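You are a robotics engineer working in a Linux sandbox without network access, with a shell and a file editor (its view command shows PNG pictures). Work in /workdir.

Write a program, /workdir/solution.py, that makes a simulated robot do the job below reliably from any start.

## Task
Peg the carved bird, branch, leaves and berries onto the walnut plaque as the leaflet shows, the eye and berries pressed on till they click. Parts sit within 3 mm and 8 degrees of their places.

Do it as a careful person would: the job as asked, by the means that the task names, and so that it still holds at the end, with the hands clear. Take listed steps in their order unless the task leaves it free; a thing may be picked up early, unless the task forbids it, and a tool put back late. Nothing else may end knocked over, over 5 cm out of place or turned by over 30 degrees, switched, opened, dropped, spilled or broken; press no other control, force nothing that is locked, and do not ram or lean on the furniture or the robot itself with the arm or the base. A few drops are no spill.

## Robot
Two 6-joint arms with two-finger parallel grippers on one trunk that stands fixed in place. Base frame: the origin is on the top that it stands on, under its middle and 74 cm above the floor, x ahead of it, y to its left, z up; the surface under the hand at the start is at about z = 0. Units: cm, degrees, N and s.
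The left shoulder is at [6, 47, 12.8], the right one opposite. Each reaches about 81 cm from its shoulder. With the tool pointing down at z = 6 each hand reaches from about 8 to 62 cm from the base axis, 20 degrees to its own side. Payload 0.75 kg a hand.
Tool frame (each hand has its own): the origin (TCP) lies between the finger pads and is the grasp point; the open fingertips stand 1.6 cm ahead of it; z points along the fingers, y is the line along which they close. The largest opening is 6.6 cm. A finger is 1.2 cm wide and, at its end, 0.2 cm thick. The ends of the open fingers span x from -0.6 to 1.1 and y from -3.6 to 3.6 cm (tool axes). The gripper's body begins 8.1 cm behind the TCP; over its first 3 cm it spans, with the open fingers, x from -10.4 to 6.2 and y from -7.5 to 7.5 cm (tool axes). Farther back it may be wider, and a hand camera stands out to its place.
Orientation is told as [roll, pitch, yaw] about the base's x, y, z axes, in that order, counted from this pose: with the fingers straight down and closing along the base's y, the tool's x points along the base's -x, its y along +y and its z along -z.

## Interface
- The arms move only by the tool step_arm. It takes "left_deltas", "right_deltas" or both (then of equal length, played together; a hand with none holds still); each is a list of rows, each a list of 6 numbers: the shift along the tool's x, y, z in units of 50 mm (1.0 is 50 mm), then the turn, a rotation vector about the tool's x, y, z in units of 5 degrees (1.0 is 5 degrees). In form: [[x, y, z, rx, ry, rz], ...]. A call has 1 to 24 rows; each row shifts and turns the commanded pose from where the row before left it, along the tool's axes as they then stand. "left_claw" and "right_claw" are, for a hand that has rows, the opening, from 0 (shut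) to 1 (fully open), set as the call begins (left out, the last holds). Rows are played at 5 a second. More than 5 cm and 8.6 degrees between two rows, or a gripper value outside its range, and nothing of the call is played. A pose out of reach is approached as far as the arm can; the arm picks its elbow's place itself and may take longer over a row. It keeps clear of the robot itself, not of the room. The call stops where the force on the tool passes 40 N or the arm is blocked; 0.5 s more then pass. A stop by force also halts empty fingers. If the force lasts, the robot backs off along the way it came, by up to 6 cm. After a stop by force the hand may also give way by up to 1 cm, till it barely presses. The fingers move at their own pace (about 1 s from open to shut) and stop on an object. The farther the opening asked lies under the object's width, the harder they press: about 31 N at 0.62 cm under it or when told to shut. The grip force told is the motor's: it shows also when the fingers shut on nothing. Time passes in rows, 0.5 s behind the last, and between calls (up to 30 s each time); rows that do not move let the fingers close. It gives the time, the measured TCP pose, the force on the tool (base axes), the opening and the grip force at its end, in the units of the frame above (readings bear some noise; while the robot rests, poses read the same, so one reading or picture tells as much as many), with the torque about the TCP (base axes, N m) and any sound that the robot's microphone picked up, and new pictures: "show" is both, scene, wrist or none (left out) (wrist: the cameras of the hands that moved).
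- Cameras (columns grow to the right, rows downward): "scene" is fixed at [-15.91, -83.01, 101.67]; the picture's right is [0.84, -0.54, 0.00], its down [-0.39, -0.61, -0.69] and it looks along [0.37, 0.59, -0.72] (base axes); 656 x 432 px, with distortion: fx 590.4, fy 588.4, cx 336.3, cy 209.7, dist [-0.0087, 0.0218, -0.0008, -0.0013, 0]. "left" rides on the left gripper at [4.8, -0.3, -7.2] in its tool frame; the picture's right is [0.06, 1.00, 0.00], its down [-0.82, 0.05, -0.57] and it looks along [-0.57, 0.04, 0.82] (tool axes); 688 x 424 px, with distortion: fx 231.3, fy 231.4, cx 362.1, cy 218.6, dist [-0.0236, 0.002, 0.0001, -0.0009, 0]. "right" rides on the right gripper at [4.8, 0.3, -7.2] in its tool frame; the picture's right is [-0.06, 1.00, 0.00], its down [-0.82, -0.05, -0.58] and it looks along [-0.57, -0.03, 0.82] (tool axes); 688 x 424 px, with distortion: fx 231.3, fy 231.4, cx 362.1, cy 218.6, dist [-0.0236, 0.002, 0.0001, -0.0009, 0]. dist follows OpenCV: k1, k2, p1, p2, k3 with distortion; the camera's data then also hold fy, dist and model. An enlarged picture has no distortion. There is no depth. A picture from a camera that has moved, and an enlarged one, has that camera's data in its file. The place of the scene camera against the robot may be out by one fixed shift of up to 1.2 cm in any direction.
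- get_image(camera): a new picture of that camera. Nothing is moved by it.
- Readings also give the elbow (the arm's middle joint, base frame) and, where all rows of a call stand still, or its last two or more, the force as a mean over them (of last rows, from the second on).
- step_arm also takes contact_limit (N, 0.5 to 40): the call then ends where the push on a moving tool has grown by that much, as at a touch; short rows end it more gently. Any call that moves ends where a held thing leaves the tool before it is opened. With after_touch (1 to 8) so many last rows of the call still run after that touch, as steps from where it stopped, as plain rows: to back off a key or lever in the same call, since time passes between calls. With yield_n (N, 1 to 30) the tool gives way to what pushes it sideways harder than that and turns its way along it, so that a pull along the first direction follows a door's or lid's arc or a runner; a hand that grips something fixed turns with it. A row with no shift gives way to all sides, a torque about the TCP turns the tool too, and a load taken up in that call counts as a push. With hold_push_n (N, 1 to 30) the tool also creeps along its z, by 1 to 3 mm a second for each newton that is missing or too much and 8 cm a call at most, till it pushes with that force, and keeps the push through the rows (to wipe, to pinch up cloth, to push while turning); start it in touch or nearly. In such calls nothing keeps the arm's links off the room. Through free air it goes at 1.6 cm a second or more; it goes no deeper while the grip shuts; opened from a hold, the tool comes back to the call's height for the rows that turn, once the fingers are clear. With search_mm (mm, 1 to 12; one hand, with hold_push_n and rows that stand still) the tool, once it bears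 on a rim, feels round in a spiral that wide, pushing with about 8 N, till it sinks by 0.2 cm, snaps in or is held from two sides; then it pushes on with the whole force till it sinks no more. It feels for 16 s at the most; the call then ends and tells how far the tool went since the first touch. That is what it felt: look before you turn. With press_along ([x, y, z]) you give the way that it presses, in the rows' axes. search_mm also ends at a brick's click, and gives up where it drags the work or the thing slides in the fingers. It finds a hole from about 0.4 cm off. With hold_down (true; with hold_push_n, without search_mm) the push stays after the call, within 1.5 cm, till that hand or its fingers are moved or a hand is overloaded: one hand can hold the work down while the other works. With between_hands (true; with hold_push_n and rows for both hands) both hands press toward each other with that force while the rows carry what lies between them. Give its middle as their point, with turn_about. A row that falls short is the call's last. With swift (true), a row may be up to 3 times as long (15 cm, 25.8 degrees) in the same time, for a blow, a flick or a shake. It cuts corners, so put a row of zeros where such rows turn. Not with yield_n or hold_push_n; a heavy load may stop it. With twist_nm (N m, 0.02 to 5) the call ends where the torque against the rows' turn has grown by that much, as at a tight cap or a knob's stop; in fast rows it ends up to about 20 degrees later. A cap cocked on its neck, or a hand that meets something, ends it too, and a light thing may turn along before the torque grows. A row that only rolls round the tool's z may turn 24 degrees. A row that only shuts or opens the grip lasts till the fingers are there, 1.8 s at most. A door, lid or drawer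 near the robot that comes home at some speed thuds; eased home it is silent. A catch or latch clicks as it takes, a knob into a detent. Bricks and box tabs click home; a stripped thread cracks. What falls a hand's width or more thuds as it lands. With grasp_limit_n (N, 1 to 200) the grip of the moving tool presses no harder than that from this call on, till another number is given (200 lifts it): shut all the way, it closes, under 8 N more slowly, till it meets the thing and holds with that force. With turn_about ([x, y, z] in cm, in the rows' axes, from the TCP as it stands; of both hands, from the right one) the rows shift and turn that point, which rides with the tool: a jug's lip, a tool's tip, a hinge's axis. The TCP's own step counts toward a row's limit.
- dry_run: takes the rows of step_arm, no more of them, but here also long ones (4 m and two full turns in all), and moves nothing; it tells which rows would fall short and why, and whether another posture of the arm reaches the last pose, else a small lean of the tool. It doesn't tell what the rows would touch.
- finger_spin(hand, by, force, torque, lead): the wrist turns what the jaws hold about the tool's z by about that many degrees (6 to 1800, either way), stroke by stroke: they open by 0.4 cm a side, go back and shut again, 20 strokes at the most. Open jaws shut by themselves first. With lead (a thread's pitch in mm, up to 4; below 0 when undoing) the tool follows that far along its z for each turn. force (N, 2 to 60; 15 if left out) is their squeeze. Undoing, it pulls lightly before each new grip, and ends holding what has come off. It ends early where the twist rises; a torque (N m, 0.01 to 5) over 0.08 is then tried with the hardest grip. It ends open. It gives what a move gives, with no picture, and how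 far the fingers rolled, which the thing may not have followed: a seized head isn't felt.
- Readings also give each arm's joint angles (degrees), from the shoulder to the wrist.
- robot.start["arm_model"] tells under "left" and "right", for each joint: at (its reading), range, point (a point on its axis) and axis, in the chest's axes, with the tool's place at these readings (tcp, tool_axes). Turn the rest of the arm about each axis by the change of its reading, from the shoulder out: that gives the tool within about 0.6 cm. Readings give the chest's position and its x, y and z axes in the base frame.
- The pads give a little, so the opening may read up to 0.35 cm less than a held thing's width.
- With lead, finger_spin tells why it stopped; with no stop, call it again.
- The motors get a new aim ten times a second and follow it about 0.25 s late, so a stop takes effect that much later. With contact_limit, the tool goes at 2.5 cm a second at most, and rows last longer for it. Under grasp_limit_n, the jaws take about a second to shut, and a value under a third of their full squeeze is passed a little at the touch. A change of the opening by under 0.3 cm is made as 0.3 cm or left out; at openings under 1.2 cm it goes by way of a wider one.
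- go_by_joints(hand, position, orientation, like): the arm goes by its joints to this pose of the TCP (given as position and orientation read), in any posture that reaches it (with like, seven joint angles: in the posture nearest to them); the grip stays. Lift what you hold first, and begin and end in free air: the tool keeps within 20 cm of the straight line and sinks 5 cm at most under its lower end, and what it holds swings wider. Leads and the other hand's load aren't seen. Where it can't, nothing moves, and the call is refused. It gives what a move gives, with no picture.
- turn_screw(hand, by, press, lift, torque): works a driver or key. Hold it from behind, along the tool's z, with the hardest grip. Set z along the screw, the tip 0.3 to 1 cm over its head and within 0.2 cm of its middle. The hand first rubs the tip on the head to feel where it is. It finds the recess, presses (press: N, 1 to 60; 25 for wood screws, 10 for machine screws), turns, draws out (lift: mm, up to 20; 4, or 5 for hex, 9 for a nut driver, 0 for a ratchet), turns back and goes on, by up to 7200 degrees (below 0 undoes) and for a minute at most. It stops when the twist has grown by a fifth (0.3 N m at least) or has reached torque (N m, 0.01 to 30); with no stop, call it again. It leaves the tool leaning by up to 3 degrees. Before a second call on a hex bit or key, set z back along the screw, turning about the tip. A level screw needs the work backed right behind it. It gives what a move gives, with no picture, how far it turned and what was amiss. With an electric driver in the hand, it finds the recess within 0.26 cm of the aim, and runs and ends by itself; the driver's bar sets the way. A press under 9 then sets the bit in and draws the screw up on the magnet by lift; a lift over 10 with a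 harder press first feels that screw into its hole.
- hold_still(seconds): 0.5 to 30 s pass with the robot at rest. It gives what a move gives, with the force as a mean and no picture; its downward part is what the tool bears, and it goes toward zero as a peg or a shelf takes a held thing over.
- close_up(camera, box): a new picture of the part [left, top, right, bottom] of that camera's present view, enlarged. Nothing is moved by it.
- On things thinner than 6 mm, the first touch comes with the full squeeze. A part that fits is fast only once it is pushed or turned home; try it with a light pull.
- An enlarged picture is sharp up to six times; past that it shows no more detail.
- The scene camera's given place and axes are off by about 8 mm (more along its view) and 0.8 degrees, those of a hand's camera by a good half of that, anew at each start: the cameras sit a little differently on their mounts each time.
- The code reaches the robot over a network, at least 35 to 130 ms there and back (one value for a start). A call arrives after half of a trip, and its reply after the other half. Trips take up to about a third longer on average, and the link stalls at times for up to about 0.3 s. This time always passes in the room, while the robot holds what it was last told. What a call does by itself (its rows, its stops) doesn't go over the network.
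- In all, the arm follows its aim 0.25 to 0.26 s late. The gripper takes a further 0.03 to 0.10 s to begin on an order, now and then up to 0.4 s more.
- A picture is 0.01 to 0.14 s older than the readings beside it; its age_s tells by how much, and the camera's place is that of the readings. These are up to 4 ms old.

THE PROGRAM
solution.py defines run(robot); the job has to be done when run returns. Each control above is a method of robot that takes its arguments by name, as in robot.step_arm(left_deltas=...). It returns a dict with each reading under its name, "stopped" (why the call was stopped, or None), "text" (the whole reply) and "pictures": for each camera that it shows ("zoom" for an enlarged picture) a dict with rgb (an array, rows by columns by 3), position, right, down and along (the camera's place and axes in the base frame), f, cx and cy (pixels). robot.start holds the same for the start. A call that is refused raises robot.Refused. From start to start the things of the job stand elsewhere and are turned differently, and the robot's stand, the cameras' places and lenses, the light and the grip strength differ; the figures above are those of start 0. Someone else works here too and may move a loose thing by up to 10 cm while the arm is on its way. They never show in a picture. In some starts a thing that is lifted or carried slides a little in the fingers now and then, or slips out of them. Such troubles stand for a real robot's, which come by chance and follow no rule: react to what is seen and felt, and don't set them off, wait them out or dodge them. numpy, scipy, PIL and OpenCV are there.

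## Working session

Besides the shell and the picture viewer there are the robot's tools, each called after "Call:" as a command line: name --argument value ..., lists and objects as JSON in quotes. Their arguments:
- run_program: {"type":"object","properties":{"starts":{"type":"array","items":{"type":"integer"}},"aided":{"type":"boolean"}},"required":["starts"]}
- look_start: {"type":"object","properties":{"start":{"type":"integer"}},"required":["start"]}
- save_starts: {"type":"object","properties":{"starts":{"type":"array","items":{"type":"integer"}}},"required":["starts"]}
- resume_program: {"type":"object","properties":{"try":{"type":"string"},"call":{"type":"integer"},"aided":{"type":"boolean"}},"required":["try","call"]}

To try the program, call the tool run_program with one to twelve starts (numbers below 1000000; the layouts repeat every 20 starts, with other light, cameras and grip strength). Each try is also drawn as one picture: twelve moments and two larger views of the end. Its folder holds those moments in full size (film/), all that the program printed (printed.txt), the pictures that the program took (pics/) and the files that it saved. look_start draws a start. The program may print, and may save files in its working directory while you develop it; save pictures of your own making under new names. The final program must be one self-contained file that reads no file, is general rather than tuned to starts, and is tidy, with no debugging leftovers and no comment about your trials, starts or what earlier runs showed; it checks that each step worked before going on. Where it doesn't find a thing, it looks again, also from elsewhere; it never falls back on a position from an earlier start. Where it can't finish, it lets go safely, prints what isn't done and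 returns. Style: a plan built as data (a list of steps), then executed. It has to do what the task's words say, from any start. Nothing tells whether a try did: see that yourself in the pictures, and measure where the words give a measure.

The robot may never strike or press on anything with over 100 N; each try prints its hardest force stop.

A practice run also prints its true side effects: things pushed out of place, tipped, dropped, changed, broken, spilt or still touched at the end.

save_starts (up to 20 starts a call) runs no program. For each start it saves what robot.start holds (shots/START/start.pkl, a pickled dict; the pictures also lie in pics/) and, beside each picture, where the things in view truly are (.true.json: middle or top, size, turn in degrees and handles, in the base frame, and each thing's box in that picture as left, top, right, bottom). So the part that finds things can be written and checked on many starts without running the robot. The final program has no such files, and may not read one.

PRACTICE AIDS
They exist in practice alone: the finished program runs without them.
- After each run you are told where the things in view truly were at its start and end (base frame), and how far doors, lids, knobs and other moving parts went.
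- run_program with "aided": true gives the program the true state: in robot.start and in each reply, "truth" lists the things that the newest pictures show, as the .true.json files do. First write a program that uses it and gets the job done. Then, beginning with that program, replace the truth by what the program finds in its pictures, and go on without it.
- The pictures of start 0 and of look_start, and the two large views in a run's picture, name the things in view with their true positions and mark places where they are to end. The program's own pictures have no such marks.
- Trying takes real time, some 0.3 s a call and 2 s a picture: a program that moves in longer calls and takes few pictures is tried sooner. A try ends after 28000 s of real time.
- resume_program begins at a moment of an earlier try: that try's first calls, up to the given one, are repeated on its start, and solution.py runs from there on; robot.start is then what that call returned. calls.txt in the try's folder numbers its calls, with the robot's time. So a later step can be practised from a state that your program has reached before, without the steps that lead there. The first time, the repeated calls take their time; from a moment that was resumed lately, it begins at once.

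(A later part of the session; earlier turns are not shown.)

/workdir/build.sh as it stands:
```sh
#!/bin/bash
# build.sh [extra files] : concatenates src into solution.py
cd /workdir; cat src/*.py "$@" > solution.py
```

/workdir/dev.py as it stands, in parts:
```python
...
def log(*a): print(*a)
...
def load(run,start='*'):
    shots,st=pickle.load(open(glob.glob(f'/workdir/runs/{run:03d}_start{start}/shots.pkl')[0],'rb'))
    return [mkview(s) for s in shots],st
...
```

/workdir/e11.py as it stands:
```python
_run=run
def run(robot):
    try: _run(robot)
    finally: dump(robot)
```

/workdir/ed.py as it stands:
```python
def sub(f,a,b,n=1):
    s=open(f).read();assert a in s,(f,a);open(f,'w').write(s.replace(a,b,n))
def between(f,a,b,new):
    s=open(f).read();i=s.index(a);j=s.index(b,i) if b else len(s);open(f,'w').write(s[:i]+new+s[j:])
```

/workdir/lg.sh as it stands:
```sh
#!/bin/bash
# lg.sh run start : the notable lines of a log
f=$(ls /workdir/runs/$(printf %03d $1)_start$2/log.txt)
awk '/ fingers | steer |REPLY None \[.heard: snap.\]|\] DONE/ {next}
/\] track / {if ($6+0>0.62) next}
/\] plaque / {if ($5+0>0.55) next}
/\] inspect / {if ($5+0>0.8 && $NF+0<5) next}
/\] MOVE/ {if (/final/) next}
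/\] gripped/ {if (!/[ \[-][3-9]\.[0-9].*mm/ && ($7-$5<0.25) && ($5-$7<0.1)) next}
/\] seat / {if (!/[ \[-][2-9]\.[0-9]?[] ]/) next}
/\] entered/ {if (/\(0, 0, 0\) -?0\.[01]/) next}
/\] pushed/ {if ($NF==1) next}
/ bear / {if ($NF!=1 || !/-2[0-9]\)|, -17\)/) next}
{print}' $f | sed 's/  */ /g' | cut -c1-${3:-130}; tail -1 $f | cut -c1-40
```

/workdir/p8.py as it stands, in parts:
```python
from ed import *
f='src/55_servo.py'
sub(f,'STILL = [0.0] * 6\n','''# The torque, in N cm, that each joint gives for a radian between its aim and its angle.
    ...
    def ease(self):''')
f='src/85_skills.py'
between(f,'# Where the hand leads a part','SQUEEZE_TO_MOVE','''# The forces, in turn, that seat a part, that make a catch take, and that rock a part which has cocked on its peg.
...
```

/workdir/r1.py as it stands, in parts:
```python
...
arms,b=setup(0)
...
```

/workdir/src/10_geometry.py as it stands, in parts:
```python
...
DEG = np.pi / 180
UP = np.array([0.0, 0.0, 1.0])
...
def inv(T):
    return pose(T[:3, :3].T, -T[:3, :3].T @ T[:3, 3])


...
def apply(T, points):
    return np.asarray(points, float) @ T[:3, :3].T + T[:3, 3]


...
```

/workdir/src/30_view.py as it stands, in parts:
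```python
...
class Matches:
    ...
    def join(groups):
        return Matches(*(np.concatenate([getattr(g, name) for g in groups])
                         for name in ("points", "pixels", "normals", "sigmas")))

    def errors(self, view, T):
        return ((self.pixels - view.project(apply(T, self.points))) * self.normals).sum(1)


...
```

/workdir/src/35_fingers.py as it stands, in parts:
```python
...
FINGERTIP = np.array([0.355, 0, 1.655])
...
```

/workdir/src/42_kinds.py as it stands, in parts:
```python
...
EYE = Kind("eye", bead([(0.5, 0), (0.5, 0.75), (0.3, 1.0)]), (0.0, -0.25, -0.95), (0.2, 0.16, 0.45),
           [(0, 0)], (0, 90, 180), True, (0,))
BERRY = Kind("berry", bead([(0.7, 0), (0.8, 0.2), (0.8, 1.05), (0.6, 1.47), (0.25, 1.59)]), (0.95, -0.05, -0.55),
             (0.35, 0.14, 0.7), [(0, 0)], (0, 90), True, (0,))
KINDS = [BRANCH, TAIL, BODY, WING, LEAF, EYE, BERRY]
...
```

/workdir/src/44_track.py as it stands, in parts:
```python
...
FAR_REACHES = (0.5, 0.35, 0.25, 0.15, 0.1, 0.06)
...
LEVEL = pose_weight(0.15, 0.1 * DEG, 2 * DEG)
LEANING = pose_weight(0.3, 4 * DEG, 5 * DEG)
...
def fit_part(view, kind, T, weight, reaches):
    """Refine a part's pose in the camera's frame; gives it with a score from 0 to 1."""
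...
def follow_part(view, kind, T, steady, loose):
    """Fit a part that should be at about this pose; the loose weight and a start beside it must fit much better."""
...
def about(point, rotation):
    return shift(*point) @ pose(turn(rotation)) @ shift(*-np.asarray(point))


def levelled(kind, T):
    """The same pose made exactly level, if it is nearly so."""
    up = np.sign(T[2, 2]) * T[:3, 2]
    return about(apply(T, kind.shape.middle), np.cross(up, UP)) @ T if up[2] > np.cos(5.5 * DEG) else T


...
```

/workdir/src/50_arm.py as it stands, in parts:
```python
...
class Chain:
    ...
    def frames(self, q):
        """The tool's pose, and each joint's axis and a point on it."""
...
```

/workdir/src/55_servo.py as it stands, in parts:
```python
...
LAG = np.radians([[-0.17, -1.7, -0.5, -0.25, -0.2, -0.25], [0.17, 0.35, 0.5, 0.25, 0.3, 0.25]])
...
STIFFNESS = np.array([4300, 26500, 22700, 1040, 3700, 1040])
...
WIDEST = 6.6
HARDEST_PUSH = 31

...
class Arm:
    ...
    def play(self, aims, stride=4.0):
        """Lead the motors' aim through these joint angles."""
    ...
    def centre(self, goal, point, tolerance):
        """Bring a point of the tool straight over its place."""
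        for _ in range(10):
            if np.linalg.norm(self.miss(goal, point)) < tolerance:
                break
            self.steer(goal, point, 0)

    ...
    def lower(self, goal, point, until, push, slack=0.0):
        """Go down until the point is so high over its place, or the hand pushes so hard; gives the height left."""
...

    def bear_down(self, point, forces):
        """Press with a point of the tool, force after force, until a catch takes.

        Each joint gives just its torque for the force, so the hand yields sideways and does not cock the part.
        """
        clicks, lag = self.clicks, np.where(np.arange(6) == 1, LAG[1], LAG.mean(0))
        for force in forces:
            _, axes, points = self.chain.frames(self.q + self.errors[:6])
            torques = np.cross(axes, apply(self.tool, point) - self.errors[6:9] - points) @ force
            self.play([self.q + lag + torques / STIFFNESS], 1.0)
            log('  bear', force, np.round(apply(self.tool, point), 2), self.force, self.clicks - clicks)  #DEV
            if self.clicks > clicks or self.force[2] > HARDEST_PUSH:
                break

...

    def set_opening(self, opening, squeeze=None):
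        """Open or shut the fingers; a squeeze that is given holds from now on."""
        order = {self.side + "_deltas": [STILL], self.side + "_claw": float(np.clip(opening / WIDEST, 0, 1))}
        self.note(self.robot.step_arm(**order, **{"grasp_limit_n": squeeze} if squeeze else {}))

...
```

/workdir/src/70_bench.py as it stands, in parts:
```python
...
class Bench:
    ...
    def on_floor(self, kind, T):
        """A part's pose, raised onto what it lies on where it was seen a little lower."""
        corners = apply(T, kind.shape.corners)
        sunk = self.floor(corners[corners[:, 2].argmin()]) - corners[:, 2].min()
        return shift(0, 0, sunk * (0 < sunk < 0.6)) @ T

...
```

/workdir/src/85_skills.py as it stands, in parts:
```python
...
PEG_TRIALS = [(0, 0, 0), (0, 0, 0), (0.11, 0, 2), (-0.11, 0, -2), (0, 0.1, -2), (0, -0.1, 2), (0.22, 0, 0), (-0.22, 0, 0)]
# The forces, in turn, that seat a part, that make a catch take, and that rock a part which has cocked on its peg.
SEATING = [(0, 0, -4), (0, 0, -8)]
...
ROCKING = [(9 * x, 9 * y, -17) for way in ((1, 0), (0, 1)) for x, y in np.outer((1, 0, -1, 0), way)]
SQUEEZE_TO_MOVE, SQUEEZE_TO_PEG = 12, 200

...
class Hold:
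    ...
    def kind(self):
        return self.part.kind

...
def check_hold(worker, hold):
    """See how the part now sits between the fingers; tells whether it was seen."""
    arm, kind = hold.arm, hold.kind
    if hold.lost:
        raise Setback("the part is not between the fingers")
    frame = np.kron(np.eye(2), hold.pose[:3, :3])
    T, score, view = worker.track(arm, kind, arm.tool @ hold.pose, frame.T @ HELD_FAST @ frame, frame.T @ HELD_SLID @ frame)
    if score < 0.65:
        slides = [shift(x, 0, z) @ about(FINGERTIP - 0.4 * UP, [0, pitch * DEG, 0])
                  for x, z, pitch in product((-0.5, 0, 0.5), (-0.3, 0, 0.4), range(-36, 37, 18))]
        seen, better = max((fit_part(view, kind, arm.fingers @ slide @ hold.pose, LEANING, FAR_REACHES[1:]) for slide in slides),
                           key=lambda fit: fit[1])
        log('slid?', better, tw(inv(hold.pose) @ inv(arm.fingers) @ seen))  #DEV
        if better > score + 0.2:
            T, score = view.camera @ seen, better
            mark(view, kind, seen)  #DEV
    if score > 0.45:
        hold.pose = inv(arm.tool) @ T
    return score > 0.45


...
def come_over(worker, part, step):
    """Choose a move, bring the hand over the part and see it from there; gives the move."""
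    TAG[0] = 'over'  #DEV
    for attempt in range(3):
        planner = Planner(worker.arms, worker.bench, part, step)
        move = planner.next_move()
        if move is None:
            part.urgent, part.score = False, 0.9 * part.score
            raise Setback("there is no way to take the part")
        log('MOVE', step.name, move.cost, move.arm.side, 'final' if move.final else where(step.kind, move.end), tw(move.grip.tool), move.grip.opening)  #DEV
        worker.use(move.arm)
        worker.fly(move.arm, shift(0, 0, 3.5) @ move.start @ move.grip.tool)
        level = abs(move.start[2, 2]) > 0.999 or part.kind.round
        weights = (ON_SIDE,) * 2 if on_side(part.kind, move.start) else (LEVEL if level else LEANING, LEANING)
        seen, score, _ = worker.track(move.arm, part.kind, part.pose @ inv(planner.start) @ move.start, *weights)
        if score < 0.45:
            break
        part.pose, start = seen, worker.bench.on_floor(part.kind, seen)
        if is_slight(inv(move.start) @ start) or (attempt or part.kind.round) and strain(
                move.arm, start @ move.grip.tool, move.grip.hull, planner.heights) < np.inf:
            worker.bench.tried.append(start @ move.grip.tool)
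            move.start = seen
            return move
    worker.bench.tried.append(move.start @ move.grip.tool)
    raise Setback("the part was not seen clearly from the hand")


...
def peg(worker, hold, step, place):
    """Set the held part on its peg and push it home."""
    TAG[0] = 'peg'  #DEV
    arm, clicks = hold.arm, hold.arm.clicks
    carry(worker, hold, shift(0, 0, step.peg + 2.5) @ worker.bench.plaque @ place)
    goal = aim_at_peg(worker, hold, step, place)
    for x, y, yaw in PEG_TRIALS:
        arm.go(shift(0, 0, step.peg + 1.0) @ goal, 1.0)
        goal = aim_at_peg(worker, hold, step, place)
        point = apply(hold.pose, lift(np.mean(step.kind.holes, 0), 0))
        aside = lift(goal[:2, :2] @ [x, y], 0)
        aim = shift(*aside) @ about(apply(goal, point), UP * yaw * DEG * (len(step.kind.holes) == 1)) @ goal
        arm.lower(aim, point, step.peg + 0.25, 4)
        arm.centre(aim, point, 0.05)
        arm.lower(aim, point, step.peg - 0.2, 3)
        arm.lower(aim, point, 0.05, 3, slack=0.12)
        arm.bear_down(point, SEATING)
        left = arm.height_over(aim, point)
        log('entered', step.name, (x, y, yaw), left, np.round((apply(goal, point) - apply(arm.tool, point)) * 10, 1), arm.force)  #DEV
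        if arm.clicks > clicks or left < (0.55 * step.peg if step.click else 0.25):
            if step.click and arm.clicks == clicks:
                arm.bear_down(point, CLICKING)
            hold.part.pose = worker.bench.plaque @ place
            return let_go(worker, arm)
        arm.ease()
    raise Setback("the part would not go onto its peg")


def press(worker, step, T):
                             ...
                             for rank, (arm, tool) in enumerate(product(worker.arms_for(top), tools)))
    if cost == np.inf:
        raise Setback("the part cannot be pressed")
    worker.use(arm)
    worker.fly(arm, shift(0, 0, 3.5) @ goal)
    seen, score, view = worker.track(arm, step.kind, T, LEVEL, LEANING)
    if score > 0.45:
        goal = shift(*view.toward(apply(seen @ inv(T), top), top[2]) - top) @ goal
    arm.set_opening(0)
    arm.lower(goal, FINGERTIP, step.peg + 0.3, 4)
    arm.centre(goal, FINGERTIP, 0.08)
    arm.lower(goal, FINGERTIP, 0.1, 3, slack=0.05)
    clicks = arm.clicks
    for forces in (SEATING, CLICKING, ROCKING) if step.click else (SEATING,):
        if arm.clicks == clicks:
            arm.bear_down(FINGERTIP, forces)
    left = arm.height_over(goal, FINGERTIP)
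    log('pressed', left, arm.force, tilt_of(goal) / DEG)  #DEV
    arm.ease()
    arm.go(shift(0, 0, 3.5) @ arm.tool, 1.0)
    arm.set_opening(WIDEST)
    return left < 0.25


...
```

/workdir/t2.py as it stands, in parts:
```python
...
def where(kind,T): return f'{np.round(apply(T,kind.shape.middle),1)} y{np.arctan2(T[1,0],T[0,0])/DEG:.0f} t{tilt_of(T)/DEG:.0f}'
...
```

View /workdir/pics/m.png

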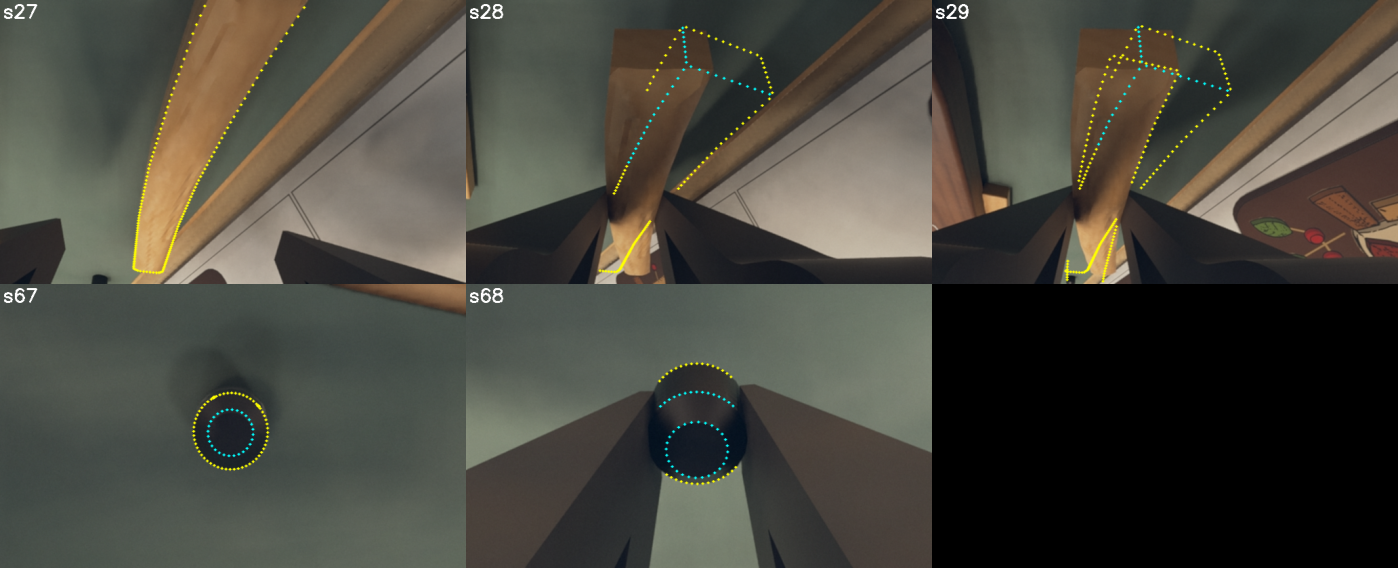

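```bash
cd /workdir && cat src/44_track.py
```

```text
EDGE_GAIN = np.array([1.5, 1.2, 0.5], np.float32)
# How far an edge is sought in each round of a fit.
NEAR_REACHES = (0.12, 0.08, 0.06)
FAR_REACHES = (0.5, 0.35, 0.25, 0.15, 0.1, 0.06)
# Weights for fitting a part: one that lies or sits level, one that may lean, and one that stands on its side.
LEVEL = pose_weight(0.15, 0.1 * DEG, 2 * DEG)
LEANING = pose_weight(0.3, 4 * DEG, 5 * DEG)
ON_SIDE = pose_weight((0.3, 0.02, 0.3), 3 * DEG, 2 * DEG)


def likeness(tones, tone, spread):
    return np.exp(-0.5 * (((tones - tone) / spread) ** 2).sum(-1)).astype(np.float32)


def edge_field(layers, floor):
    """Each pixel's edge as a vector at twice its angle, of a length near one where the edge is clear."""
    gx, gy = (np.atleast_3d(cv2.Sobel(layers, -1, *order, scale=1 / 8)) for order in ((1, 0), (0, 1)))
    xx, yy, xy = (gx * gx).sum(2), (gy * gy).sum(2), (gx * gy).sum(2)
    return np.dstack([xx - yy, 2 * xy]) / (xx + yy + floor ** 2)[..., None]


@lru_cache(maxsize=None)
def templates(kind, roll, scale):
    """For each yaw of a part that lies with this roll: its rotation, and its face and edges as seen from above."""
    half, fine, result = int((kind.shape.size.max() / 2 + 0.9) * scale), 4, []
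    for yaw in range(0, 360, 360 if kind.round and roll != 90 else 30 if kind.round else 6 if half > 4 * scale else 10):
        rotation = turn([0, 0, yaw * DEG]) @ turn([roll * DEG, 0, 0])
        corners = (kind.shape.corners - kind.shape.middle) @ rotation.T
        face = kind.shape.draw((fine * (2 * half + 1),) * 2, (corners[:, :2] * scale + half + 0.5) * fine - 0.5)
        face = cv2.resize(face.astype(np.float32), None, fx=1 / fine, fy=1 / fine, interpolation=cv2.INTER_AREA)
        edges, face = edge_field(face, 0.3), cv2.erode(face, np.ones((2, 2)))
        result.append((rotation, face / face.sum(), edges / np.linalg.norm(edges, axis=2).sum()))
    return result


class Overhead:
    """A view redrawn as seen from straight above, on the level z."""

    def __init__(self, view, low, high, z, scale, allowed, on_rim=None):
        self.view, self.scale = view, scale
        self.grid = lift(np.stack(np.meshgrid(*(np.arange(a, b, 1 / scale) for a, b in zip(low, high))), -1), z)
        X = apply(inv(view.camera), self.grid)
        pixels = view.project(X)
        self.seen = view.shows(pixels) & (X[..., 2] > 1) & allowed(self.grid)
        blur = max(0.7, 0.4 * view.f / (view.camera[2, 3] - z) / scale)
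        self.tones = sample(cv2.GaussianBlur(view.tones, (0, 0), blur), pixels) - view.mat.astype(np.float32)
        self.edges = edge_field(self.tones * EDGE_GAIN, 0.02) * self.seen[..., None]
        if on_rim:
            self.edges[on_rim(self.grid)] = 0

    def spot(self, kind, roll, count):
        """The best places for a part with this roll: score, middle and rotation of each."""
        like = np.sqrt(likeness(self.tones, kind.tone, kind.spread)) * self.seen
        options = templates(kind, roll, self.scale)
        half = len(options[0][1]) // 2
        left, top, width, height = cv2.boundingRect((cv2.blur(like, (3, 3)) > 0.4).astype(np.uint8))
        if not width:
            return []
        like, edges = (cv2.copyMakeBorder(layer, *[half] * 4, cv2.BORDER_CONSTANT)[
            top:top + height + 2 * half, left:left + width + 2 * half] for layer in (like, self.edges))
        scores = np.array([cv2.matchTemplate(like, face, cv2.TM_CCORR) * cv2.matchTemplate(edges, outline, cv2.TM_CCORR)
                           for _, face, outline in options])
        best, found = scores.max(0), []
        for _ in range(count):
            row, column = np.unravel_index(best.argmax(), best.shape)
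            rotation = options[scores[:, row, column].argmax()][0]
            found.append((best[row, column], self.grid[top + row, left + column], rotation))
            cv2.circle(best, (int(column), int(row)), int(0.45 * kind.shape.size.max() * self.scale), -1, -1)
        return found


def match_edges(view, kind, T, reach):
    """Look for a part's edges within reach of where this pose puts them; also tells which samples are outline."""
    index, pixels, normals, outline = kind.shape.edges(view, T)
    reach = max(2.0, reach * view.f / np.linalg.norm(T[:3, 3]))
    step = max(0.5, reach / 12)
    offsets = np.arange(-reach - 5 * step, reach + 5.1 * step, step)
    line = pixels[:, None] + normals[:, None] * offsets[:, None]
    tones = sum(sample(view.tones, line + k * (1 + step) * normals[:, None, ::-1] * [1, -1]) for k in (-1, 0, 1)) / 3
    change = 10 * np.linalg.norm(gaussian_filter1d(tones, 2, axis=1, order=1) * EDGE_GAIN, axis=2)
    like = likeness(gaussian_filter1d(tones, 1, axis=1) - view.mat, kind.tone, np.multiply(kind.spread, (1.3, 1.3, 3)))
    inner, outer = np.roll(like, 4, 1), np.roll(like, -4, 1)
    fitting = (0.15 + inner) * np.where(outline[:, None], 1.2 - np.minimum(outer / (inner + 0.05), 1), 0.2 + outer)
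    score = np.minimum(change, 0.5 + 0.3 * change) * fitting * np.exp(-0.5 * (offsets / reach) ** 2)
    place, _ = peak(change, score * (abs(offsets) < reach + step))
    strength = change[np.arange(len(place)), np.rint(place).astype(int)]
    found = pixels + normals * (offsets[0] + step * place)[:, None]
    exact = outline & (kind.shape.points[index, 2] < kind.shape.carved_above)
    sigmas = np.where(exact, 1.0, 2.0) * np.clip(0.3 / (strength + 1e-6), 0.7, 2)
    good = (strength > 0.1) & view.shows(found)
    return Matches(kind.shape.points[index], found, normals, np.where(good, sigmas, np.inf)), outline


def axes(pixels):
    """The two main directions of a cloud of pixels."""
    return np.linalg.eigh(np.cov(pixels.T))[1].T if len(pixels) > 2 else np.eye(2)


def fit_part(view, kind, T, weight, reaches):
    """Refine a part's pose in the camera's frame; gives it with a score from 0 to 1."""
    prior = T
    for reach in reaches:
        matches, _ = match_edges(view, kind, T, reach)
        T, _ = solve_pose(view, T, matches, prior, weight, max(1, 0.4 * reach * view.f / np.linalg.norm(T[:3, 3])))
    matches, outline = match_edges(view, kind, T, 0.06)
    slack = np.where(matches.points[:, 2] < kind.shape.carved_above, 0.015, 0.04)
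    tolerance = np.maximum(0.8, slack * view.f / np.linalg.norm(T[:3, 3]))
    fits = np.isfinite(matches.sigmas) / (1 + (matches.errors(view, T) / tolerance) ** 4)
    sides = [outline & (matches.normals @ way > 0.7) for way in np.r_[axes(matches.pixels), -axes(matches.pixels)]]
    weakest = min([fits[side].mean() for side in sides if side.sum() > 4], default=0)
    inside = cv2.erode(kind.shape.mask(view, T), np.ones((5, 5))) > view.hidden
    like = likeness(view.tones[inside][::7] - view.mat, kind.tone, np.multiply(kind.spread, (1.3, 1.3, 3))) > 0.1
    return T, fits[outline].sum() / max(outline.sum(), 25) * min(1, 0.6 + 0.7 * weakest) * min(1, like.sum() / (0.7 * len(like) + 1))


def hole_contrast(view, kind, T):
    """How much darker the part's holes look than the face around them, or None where they face away."""
    if unit(inv(T)[:3, 3] - kind.shape.middle)[2] > -0.3:
        return None
    circle = np.c_[np.cos(np.arange(8) * np.pi / 4), np.sin(np.arange(8) * np.pi / 4)]
    rim = min(0.62, 0.42 * kind.shape.size[1])
    inside, around = (sample(view.tones[..., 2], view.project(apply(T, lift(
        np.array(kind.holes)[:, None] + radius * circle, 0)))) for radius in (0.3 * rim, rim))
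    return np.median(around) - np.median(inside)


def follow_part(view, kind, T, steady, loose):
    """Fit a part that should be at about this pose; the loose weight and a start beside it must fit much better."""
    def fitted(start, weight, reaches, handicap):
        return *fit_part(view, kind, start, weight, reaches), handicap

    fits = [fitted(T, steady, NEAR_REACHES, 0), fitted(T, steady, FAR_REACHES, 0.03),
            fitted(T, loose, NEAR_REACHES, 0.08), fitted(T, loose, FAR_REACHES, 0.12)]
    if max(score for _, score, _ in fits) < 0.75:
        fits += [fitted(T @ shift(x, y, 0), steady, FAR_REACHES, 0.1) for x, y in ((0.6, 0), (-0.6, 0), (0, 0.5), (0, -0.5))]
    return max(fits, key=lambda fit: fit[1] - fit[2])[:2]


def about(point, rotation):
    return shift(*point) @ pose(turn(rotation)) @ shift(*-np.asarray(point))


def levelled(kind, T):
    """The same pose made exactly level, if it is nearly so."""
    up = np.sign(T[2, 2]) * T[:3, 2]
    return about(apply(T, kind.shape.middle), np.cross(up, UP)) @ T if up[2] > np.cos(5.5 * DEG) else T


def on_side(kind, T):
    return not kind.round and abs(T[2, 2]) < 0.35


def leanings(view, kind, T):
    """The ways in which a part that looks like this from above might lean."""
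    middle = apply(T, kind.shape.middle)
    if on_side(kind, T):
        return [about(middle, lean * DEG * T[:3, 2]) @ T for lean in (-13, 13)]
    return [shift(*view.toward(middle, middle[2] + 1.5 * lean) - middle)
            @ about(middle, lean * np.array([np.cos(way), np.sin(way), 0])) @ T
            for way, lean in product(np.radians(np.arange(0, 360, 60)), np.radians([16, 32]))]


def read_part(view, kind, expected, span, bench):
    """Try each way in which a part can lie near the expected pose; gives the best score and pose."""
    def fitted(guess, handicap=0.0):
        weight = ON_SIDE if on_side(kind, guess) else pose_weight(0.3, 4 * DEG, 10 * DEG)
        T, score = fit_part(view, kind, inv(view.camera) @ guess, weight, FAR_REACHES)
        hole = hole_contrast(view, kind, T)
        if VERBOSE: print('   ',round(score,2),hole and round(hole,2),np.round(apply(view.camera@T,kind.shape.middle),2),round(tilt_of(view.camera@T)/DEG),round(np.arctan2(*(view.camera@T)[1::-1,0])/DEG))  #DEV
        return score - handicap + (0 if hole is None else np.clip(hole - 0.25, -0.2, 0.2)), view.camera @ T

    near = apply(expected, kind.shape.middle)
    low, high = (near[:2] + sign * (span + kind.shape.size.max() / 2 + 0.5) for sign in (-1, 1))
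    overhead = Overhead(view, low, high, bench.floor(near) + 0.7 * kind.shape.size[2], 12 if kind.round else 6,
                        bench.open_ground(True), bench.on_rim)
    guesses = []
    for roll in kind.rolls:
        for score, middle, rotation in overhead.spot(kind, roll, 1):
            middle = view.toward(middle, bench.floor(middle) + np.ptp(kind.shape.corners @ rotation[2]) / 2)
            yaws = [0, 180] if not kind.round else [0, 60, 120, 180, 240, 300] if roll == 90 else [0]
            guesses += [(score, pose(turn([0, 0, yaw * DEG]) @ rotation, middle) @ shift(*-kind.shape.middle))
                        for yaw in yaws]
    guesses = [guess for score, guess in guesses if score > 0.6 * max(score for score, _ in guesses)]
    results = [fitted(guess) for guess in guesses] + [fitted(expected, 0.05)]
    if not kind.round and 0.1 < max(score for score, _ in results) < 0.9:
        results += [fitted(leaning, 0.03) for guess in guesses for leaning in leanings(view, kind, guess)]
    score, T = max(results, key=lambda result: result[0])
    return score, levelled(kind, T)


def fit_assembly(view, T, placed):
    """Refine the plaque's pose in the camera's frame by its inlay and its parts; also gives the share found."""
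    samples, prior, hidden = line_samples(plaque_lines(placed)), T, view.hidden
    for reach in (0.4, 0.3, 0.2, 0.12, 0.1):
        masks = {name: grown(part.kind.shape.mask(view, T @ part.pose), 2) for name, part in placed.items()}
        lines, count = match_lines(view, T, samples, reach, np.max([hidden, *masks.values()], 0))
        groups = [lines]
        for name, part in placed.items():
            if masks[name].any():
                view.hidden = np.max([hidden] + [mask for other, mask in masks.items() if other != name], 0)
                matches, outline = match_edges(view, part.kind, T @ part.pose, reach)
                groups.append(Matches(apply(part.pose, matches.points)[outline], matches.pixels[outline],
                                      matches.normals[outline], 2 * matches.sigmas[outline]))
                count += outline.sum()
        view.hidden = hidden
        matches = Matches.join(groups)
        T, _ = solve_pose(view, T, matches, prior, pose_weight(0.2, 0.3 * DEG, 0.6 * DEG),
                          max(1, 0.4 * reach * view.f / np.linalg.norm(T[:3, 3])))
    view.dev = matches  #DEV
    return T, ((abs(matches.errors(view, T)) < 1.2) & np.isfinite(matches.sigmas)).sum() / max(count, 40)
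```

```bash
cd /workdir && cat sh.py && cat > r4.py <<'EOF'
from dev import *
for run,st in [(33,3),(33,14),(33,17),(33,16),(28,9),(28,2),(28,5),(28,14),(28,17),(26,0),(26,12),(26,16),(26,7)]:
    V,_=load(run,st);o=[]
    for i,v in enumerate(V):
        if v.tag=='over' and v.s['fits'] and v.s['fits'][0][0] in('eye','berry') and v.s.get('prior') is not None:
            k=EYE if v.s['fits'][0][0]=='eye' else BERRY
            a=follow_part(v,k,v.s['prior'],LEVEL,LEVEL);b=follow_part(v,k,v.s['prior'],LEVEL,LEANING)
            o.append(f's{i} {k.name[0]} {a[1]:.2f}/{b[1]:.2f}')
    print(run,st,'; '.join(o[:9]))
EOF
python r4.py
```

```text
"""sh.py run start idx... : shows shots with their fits"""
from dev import *
KN={k.name:k for k in KINDS}
def overlay(v,r=None):
    im=bgr(v)
    for name,T in v.s.get('fits',[]):
        if name=='plaque':
            p=line_samples(plaque_lines(),.3)[0];X=apply(T,p);dots(im,v.project(X)[X[:,2]>1],(255,0,255),r=r or 1)
        else:
            ix,u,n,o=KN[name].shape.edges(v,T);dots(im,u[o],r=r or 1.5);dots(im,u[~o],(255,255,0),r=r or 1.5)
    return im
if __name__=='__main__':
    vs,_=load(int(sys.argv[1]),sys.argv[2]);ix=[]
    for a in sys.argv[3:]:
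        ix+=list(range(int(a.split('-')[0]),int(a.split('-')[-1])+1))
    ims=[]
    for i in ix:
        im=overlay(vs[i]);cv2.putText(im,f's{i}',(4,26),0,.9,(255,255,255),2);ims.append(im)
    n=len(ix);cols=min(n,2 if n<5 else 3 if n<10 else 4);mont(ims,cols,min(688,1400//cols))
33 3 s63 e 0.73/0.73; s125 b 0.93/0.93; s134 b 0.93/0.93; s143 b 0.93/0.93
33 14 s63 e 0.77/0.77; s71 e 0.52/0.52; s144 b 0.91/0.91; s153 b 0.94/0.94; s162 b 0.04/0.04; s166 b 0.72/0.72
33 17 s67 e 0.41/0.95; s71 e 0.58/0.81; s137 b 0.83/0.83; s146 b 0.86/0.86; s155 b 0.91/0.91
33 16 s63 e 0.82/0.82; s67 e 0.90/0.90; s132 b 0.86/0.86; s141 b 0.00/0.00; s145 b 0.89/0.89; s154 b 0.92/0.92
28 9 s83 e 0.85/0.85; s137 b 0.88/0.88; s146 b 0.78/0.78; s155 b 0.85/0.85
28 2 s75 e 0.88/0.88; s138 b 0.89/0.89; s149 b 0.84/0.84; s158 b 0.98/0.98
28 5 s63 e 0.88/0.88; s142 b 0.99/0.99; s151 b 0.95/0.95; s160 b 0.94/0.94; s170 b 0.98/0.98
28 14 s65 e 0.75/0.75; s138 b 0.90/0.90
28 17 s64 e 0.77/0.77; s68 e 0.82/0.82; s72 e 0.79/0.79; s76 e 0.78/0.78; s80 e 0.79/0.79; s84 e 0.79/0.79; s88 e 0.78/0.78; s92 e 0.78/0.78; s96 e 0.78/0.78
26 0 s80 e 0.84/0.84; s134 b 0.90/0.90; s143 b 0.96/0.96; s152 b 0.84/0.84
26 12 s67 e 0.90/0.90; s146 b 0.93/0.93; s155 b 0.90/0.90; s167 b 0.87/0.87
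26 16 s63 e 0.87/0.87; s141 b 0.86/0.86; s150 b 0.92/0.92; s159 b 0.88/0.88
26 7 s69 e 0.79/0.79; s123 b 0.00/0.00; s127 b 0.88/0.88; s139 b 0.79/0.79; s143 b 0.95/0.95; s152 b 0.75/0.75
```

```bash
cd /workdir && python - <<'EOF'
from ed import *
f='src/55_servo.py'
between(f,'    def bear_down(','    def set_opening(','''    def lean(self, aim):
        """Change the push on what the hand bears on; tells whether it went without a stop, which ends the push."""
        try:
            self.play([aim], 1.0)
        except Setback:
            return False
        return True

    def bear_down(self, point, pushes):
        """Press straight down with a point of the tool, harder and harder, until a catch takes or the point slips off.

        Each joint gives just its torque for the force, so the hand yields sideways and does not cock the part.
        """
        clicks, start = self.clicks, apply(self.tool, point)
        lag = np.where(np.arange(6) == 1, LAG[1], LAG.mean(0))
        for push in pushes:
            _, axes, points = self.chain.frames(self.q + self.errors[:6])
            torques = np.cross(axes, apply(self.tool, point) - self.errors[6:9] - points) @ (-push * UP)
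            stopped = not self.lean(self.q + lag + torques / STIFFNESS)
            log('  bear', push, np.round(apply(self.tool, point), 2), self.force, self.clicks - clicks)  #DEV
            slipped = np.hypot(*(apply(self.tool, point) - start)[:2]) > 0.45
            if stopped or slipped or self.clicks > clicks or self.force[2] > HARDEST_PUSH:
                break

    def ease(self):
        """Take back most of the push, without moving and without pulling."""
        self.lean(0.35 * self.aim + 0.65 * (self.q + LAG.mean(0)))

''')
sub(f,'HARDEST_PUSH = 31','HARDEST_PUSH = 34')
f='src/85_skills.py'
between(f,'# The forces, in turn','SQUEEZE_TO_MOVE','''# The pushes, in turn, that seat a part, that make the catch of a held part take, and that of a part under the fingertips.
SEATING, CLICKING, PRESSING = (4, 8), (11, 14, 17), (4, 8, 11, 14, 17, 20, 23, 26, 29)
''')
sub(f,'''    for forces in (SEATING, CLICKING, ROCKING) if step.click else (SEATING,):
        if arm.clicks == clicks:
            arm.bear_down(FINGERTIP, forces)
''','''    if arm.clicks == clicks:
        arm.bear_down(FINGERTIP, PRESSING if step.click else SEATING)
''')
sub(f,'''    arm.set_opening(0)
    arm.lower(goal, FINGERTIP, step.peg + 0.3, 4)
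    arm.centre(goal, FINGERTIP, 0.08)
    arm.lower(goal, FINGERTIP, 0.1, 3, slack=0.05)
    clicks = arm.clicks
''','''    clicks = arm.clicks
    arm.set_opening(0)
    arm.lower(goal, FINGERTIP, step.peg + 0.3, 4)
    arm.centre(goal, FINGERTIP, 0.08)
    arm.lower(goal, FINGERTIP, 0.1, 3, slack=0.05)
''')
sub(f,'''        arm.bear_down(point, SEATING)
        left =''','''        if arm.clicks == clicks:
            arm.bear_down(point, SEATING)
        left =''')
sub(f,'''        part.pose, start = seen, worker.bench.on_floor(part.kind, seen)
''','''        part.pose = seen = levelled(part.kind, seen) if level else seen
        start = worker.bench.on_floor(part.kind, seen)
''')
sub(f,'''                  for x, z, pitch in product((-0.5, 0, 0.5), (-0.3, 0, 0.4), range(-36, 37, 18))]
''','''                  for x, z, pitch in product((-0.5, 0, 0.5), (-0.3, 0, 0.4), range(-36, 37, 18))]
        slides += [about(FINGERTIP, UP * yaw * DEG) for yaw in (-22, -15, -8, 8, 15, 22)]
''')
sub('src/44_track.py','if up[2] > np.cos(5.5 * DEG) else T','if up[2] > np.cos((14 if kind.round else 5.5) * DEG) else T')
EOF
sed -i 's#/ bear / {.*#/ bear / {if ($NF!=1 || $5+0<14) next}#' lg.sh; cat lg.sh | grep bear
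cat > r5.py <<'EOF'
from dev import *
for run,st,i in [(33,17,28),(33,17,29),(28,2,30)]:
    V,_=load(run,st);v=V[i];P=v.s['prior'];F=v.s['fingers'];k={k.name:k for k in KINDS}[v.s['fits'][0][0]]
    held=inv(F)@P
    print(run,st,i,[(yaw,round(fit_part(v,k,F@about(FINGERTIP,UP*yaw*DEG)@held,LEANING,FAR_REACHES[1:])[1],2)) for yaw in (-22,-15,-8,0,8,15,22)])
EOF
python r5.py
```

```text
/ bear / {if ($NF!=1 || $5+0<14) next}
33 17 28 [(-22, np.float64(0.81)), (-15, np.float64(0.81)), (-8, np.float64(0.14)), (0, np.float64(0.1)), (8, np.float64(0.07)), (15, np.float64(0.08)), (22, np.float64(0.06))]Traceback (most recent call last):
  File "/workdir/r5.py", line 4, in <module>
    held=inv(F)@P
         ~~~~~~^~
ValueError: matmul: Input operand 1 does not have enough dimensions (has 0, gufunc core with signature (n?,k),(k,m?)->(n?,m?) requires 1)
```

```bash
cd /workdir && grep -E "^\[[0-9]+ s(2[7-9]|3[0-2]) " runs/028_start2/log.txt | sed 's/  */ /g' | cut -c1-150; ./build.sh devtools.py e11.py && python -c "import ast;ast.parse(open('solution.py').read())"
```

```text
[62 s27 114s] inspect 0.77 branch at [49.6 17.6 2.1] yaw 83 tilt 10
[62 s27 114s] MOVE branch 4.55 left branch at [45.1 20. 1.9] yaw 60 tilt 0 [-3.5 2.9 20.8]mm [168. -0. -0.]deg 3.11
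[65 s28 124s] track branch 0.93 [-1. -0.5 -2.9]mm [-4.2 6.5 -0.2]deg
[65 s28 124s] MOVE branch 1.97 left branch at [45.1 20. 1.9] yaw 60 tilt 0 [12.9 1.4 18.9]mm [175. -23. 23.]deg 3.16
[67 s29 126s] track branch 0.86 [-0.2 -0.6 0.2]mm [ 0. 0.1 -0.2]deg
[75 s29 135s] gripped 1.74 of 1.96 [-0. -0.4 2.6]mm [ 0.6 0.2 -0.1]deg
[77 s30 137s] track branch 0.04 [ 0. -0.6 0. ]mm [ 0.2 -0. -0.8]deg
[77 s30 137s] slid? 0.17 [-1.5 0.5 17.7]mm [ 6.6 35.3 -5.2]deg
[79 s31 140s] track branch 0.07 [ 0. -0.6 0. ]mm [ 0.2 -0. -0.8]deg
[79 s31 140s] slid? 0.14 [-1.4 0.4 17. ]mm [ 6.7 35.4 -5. ]deg
[84 s31 145s] set down 0.08 [-1.7 0.5 9.5]
[90 s32 152s] inspect 0.91 branch at [44.8 20.5 2.1] yaw 46 tilt 0
[90 s32 152s] MOVE branch 0.5 left final [-5.8 -0.3 19.1]mm [179.3 -0. 15.7]deg 2.9
```

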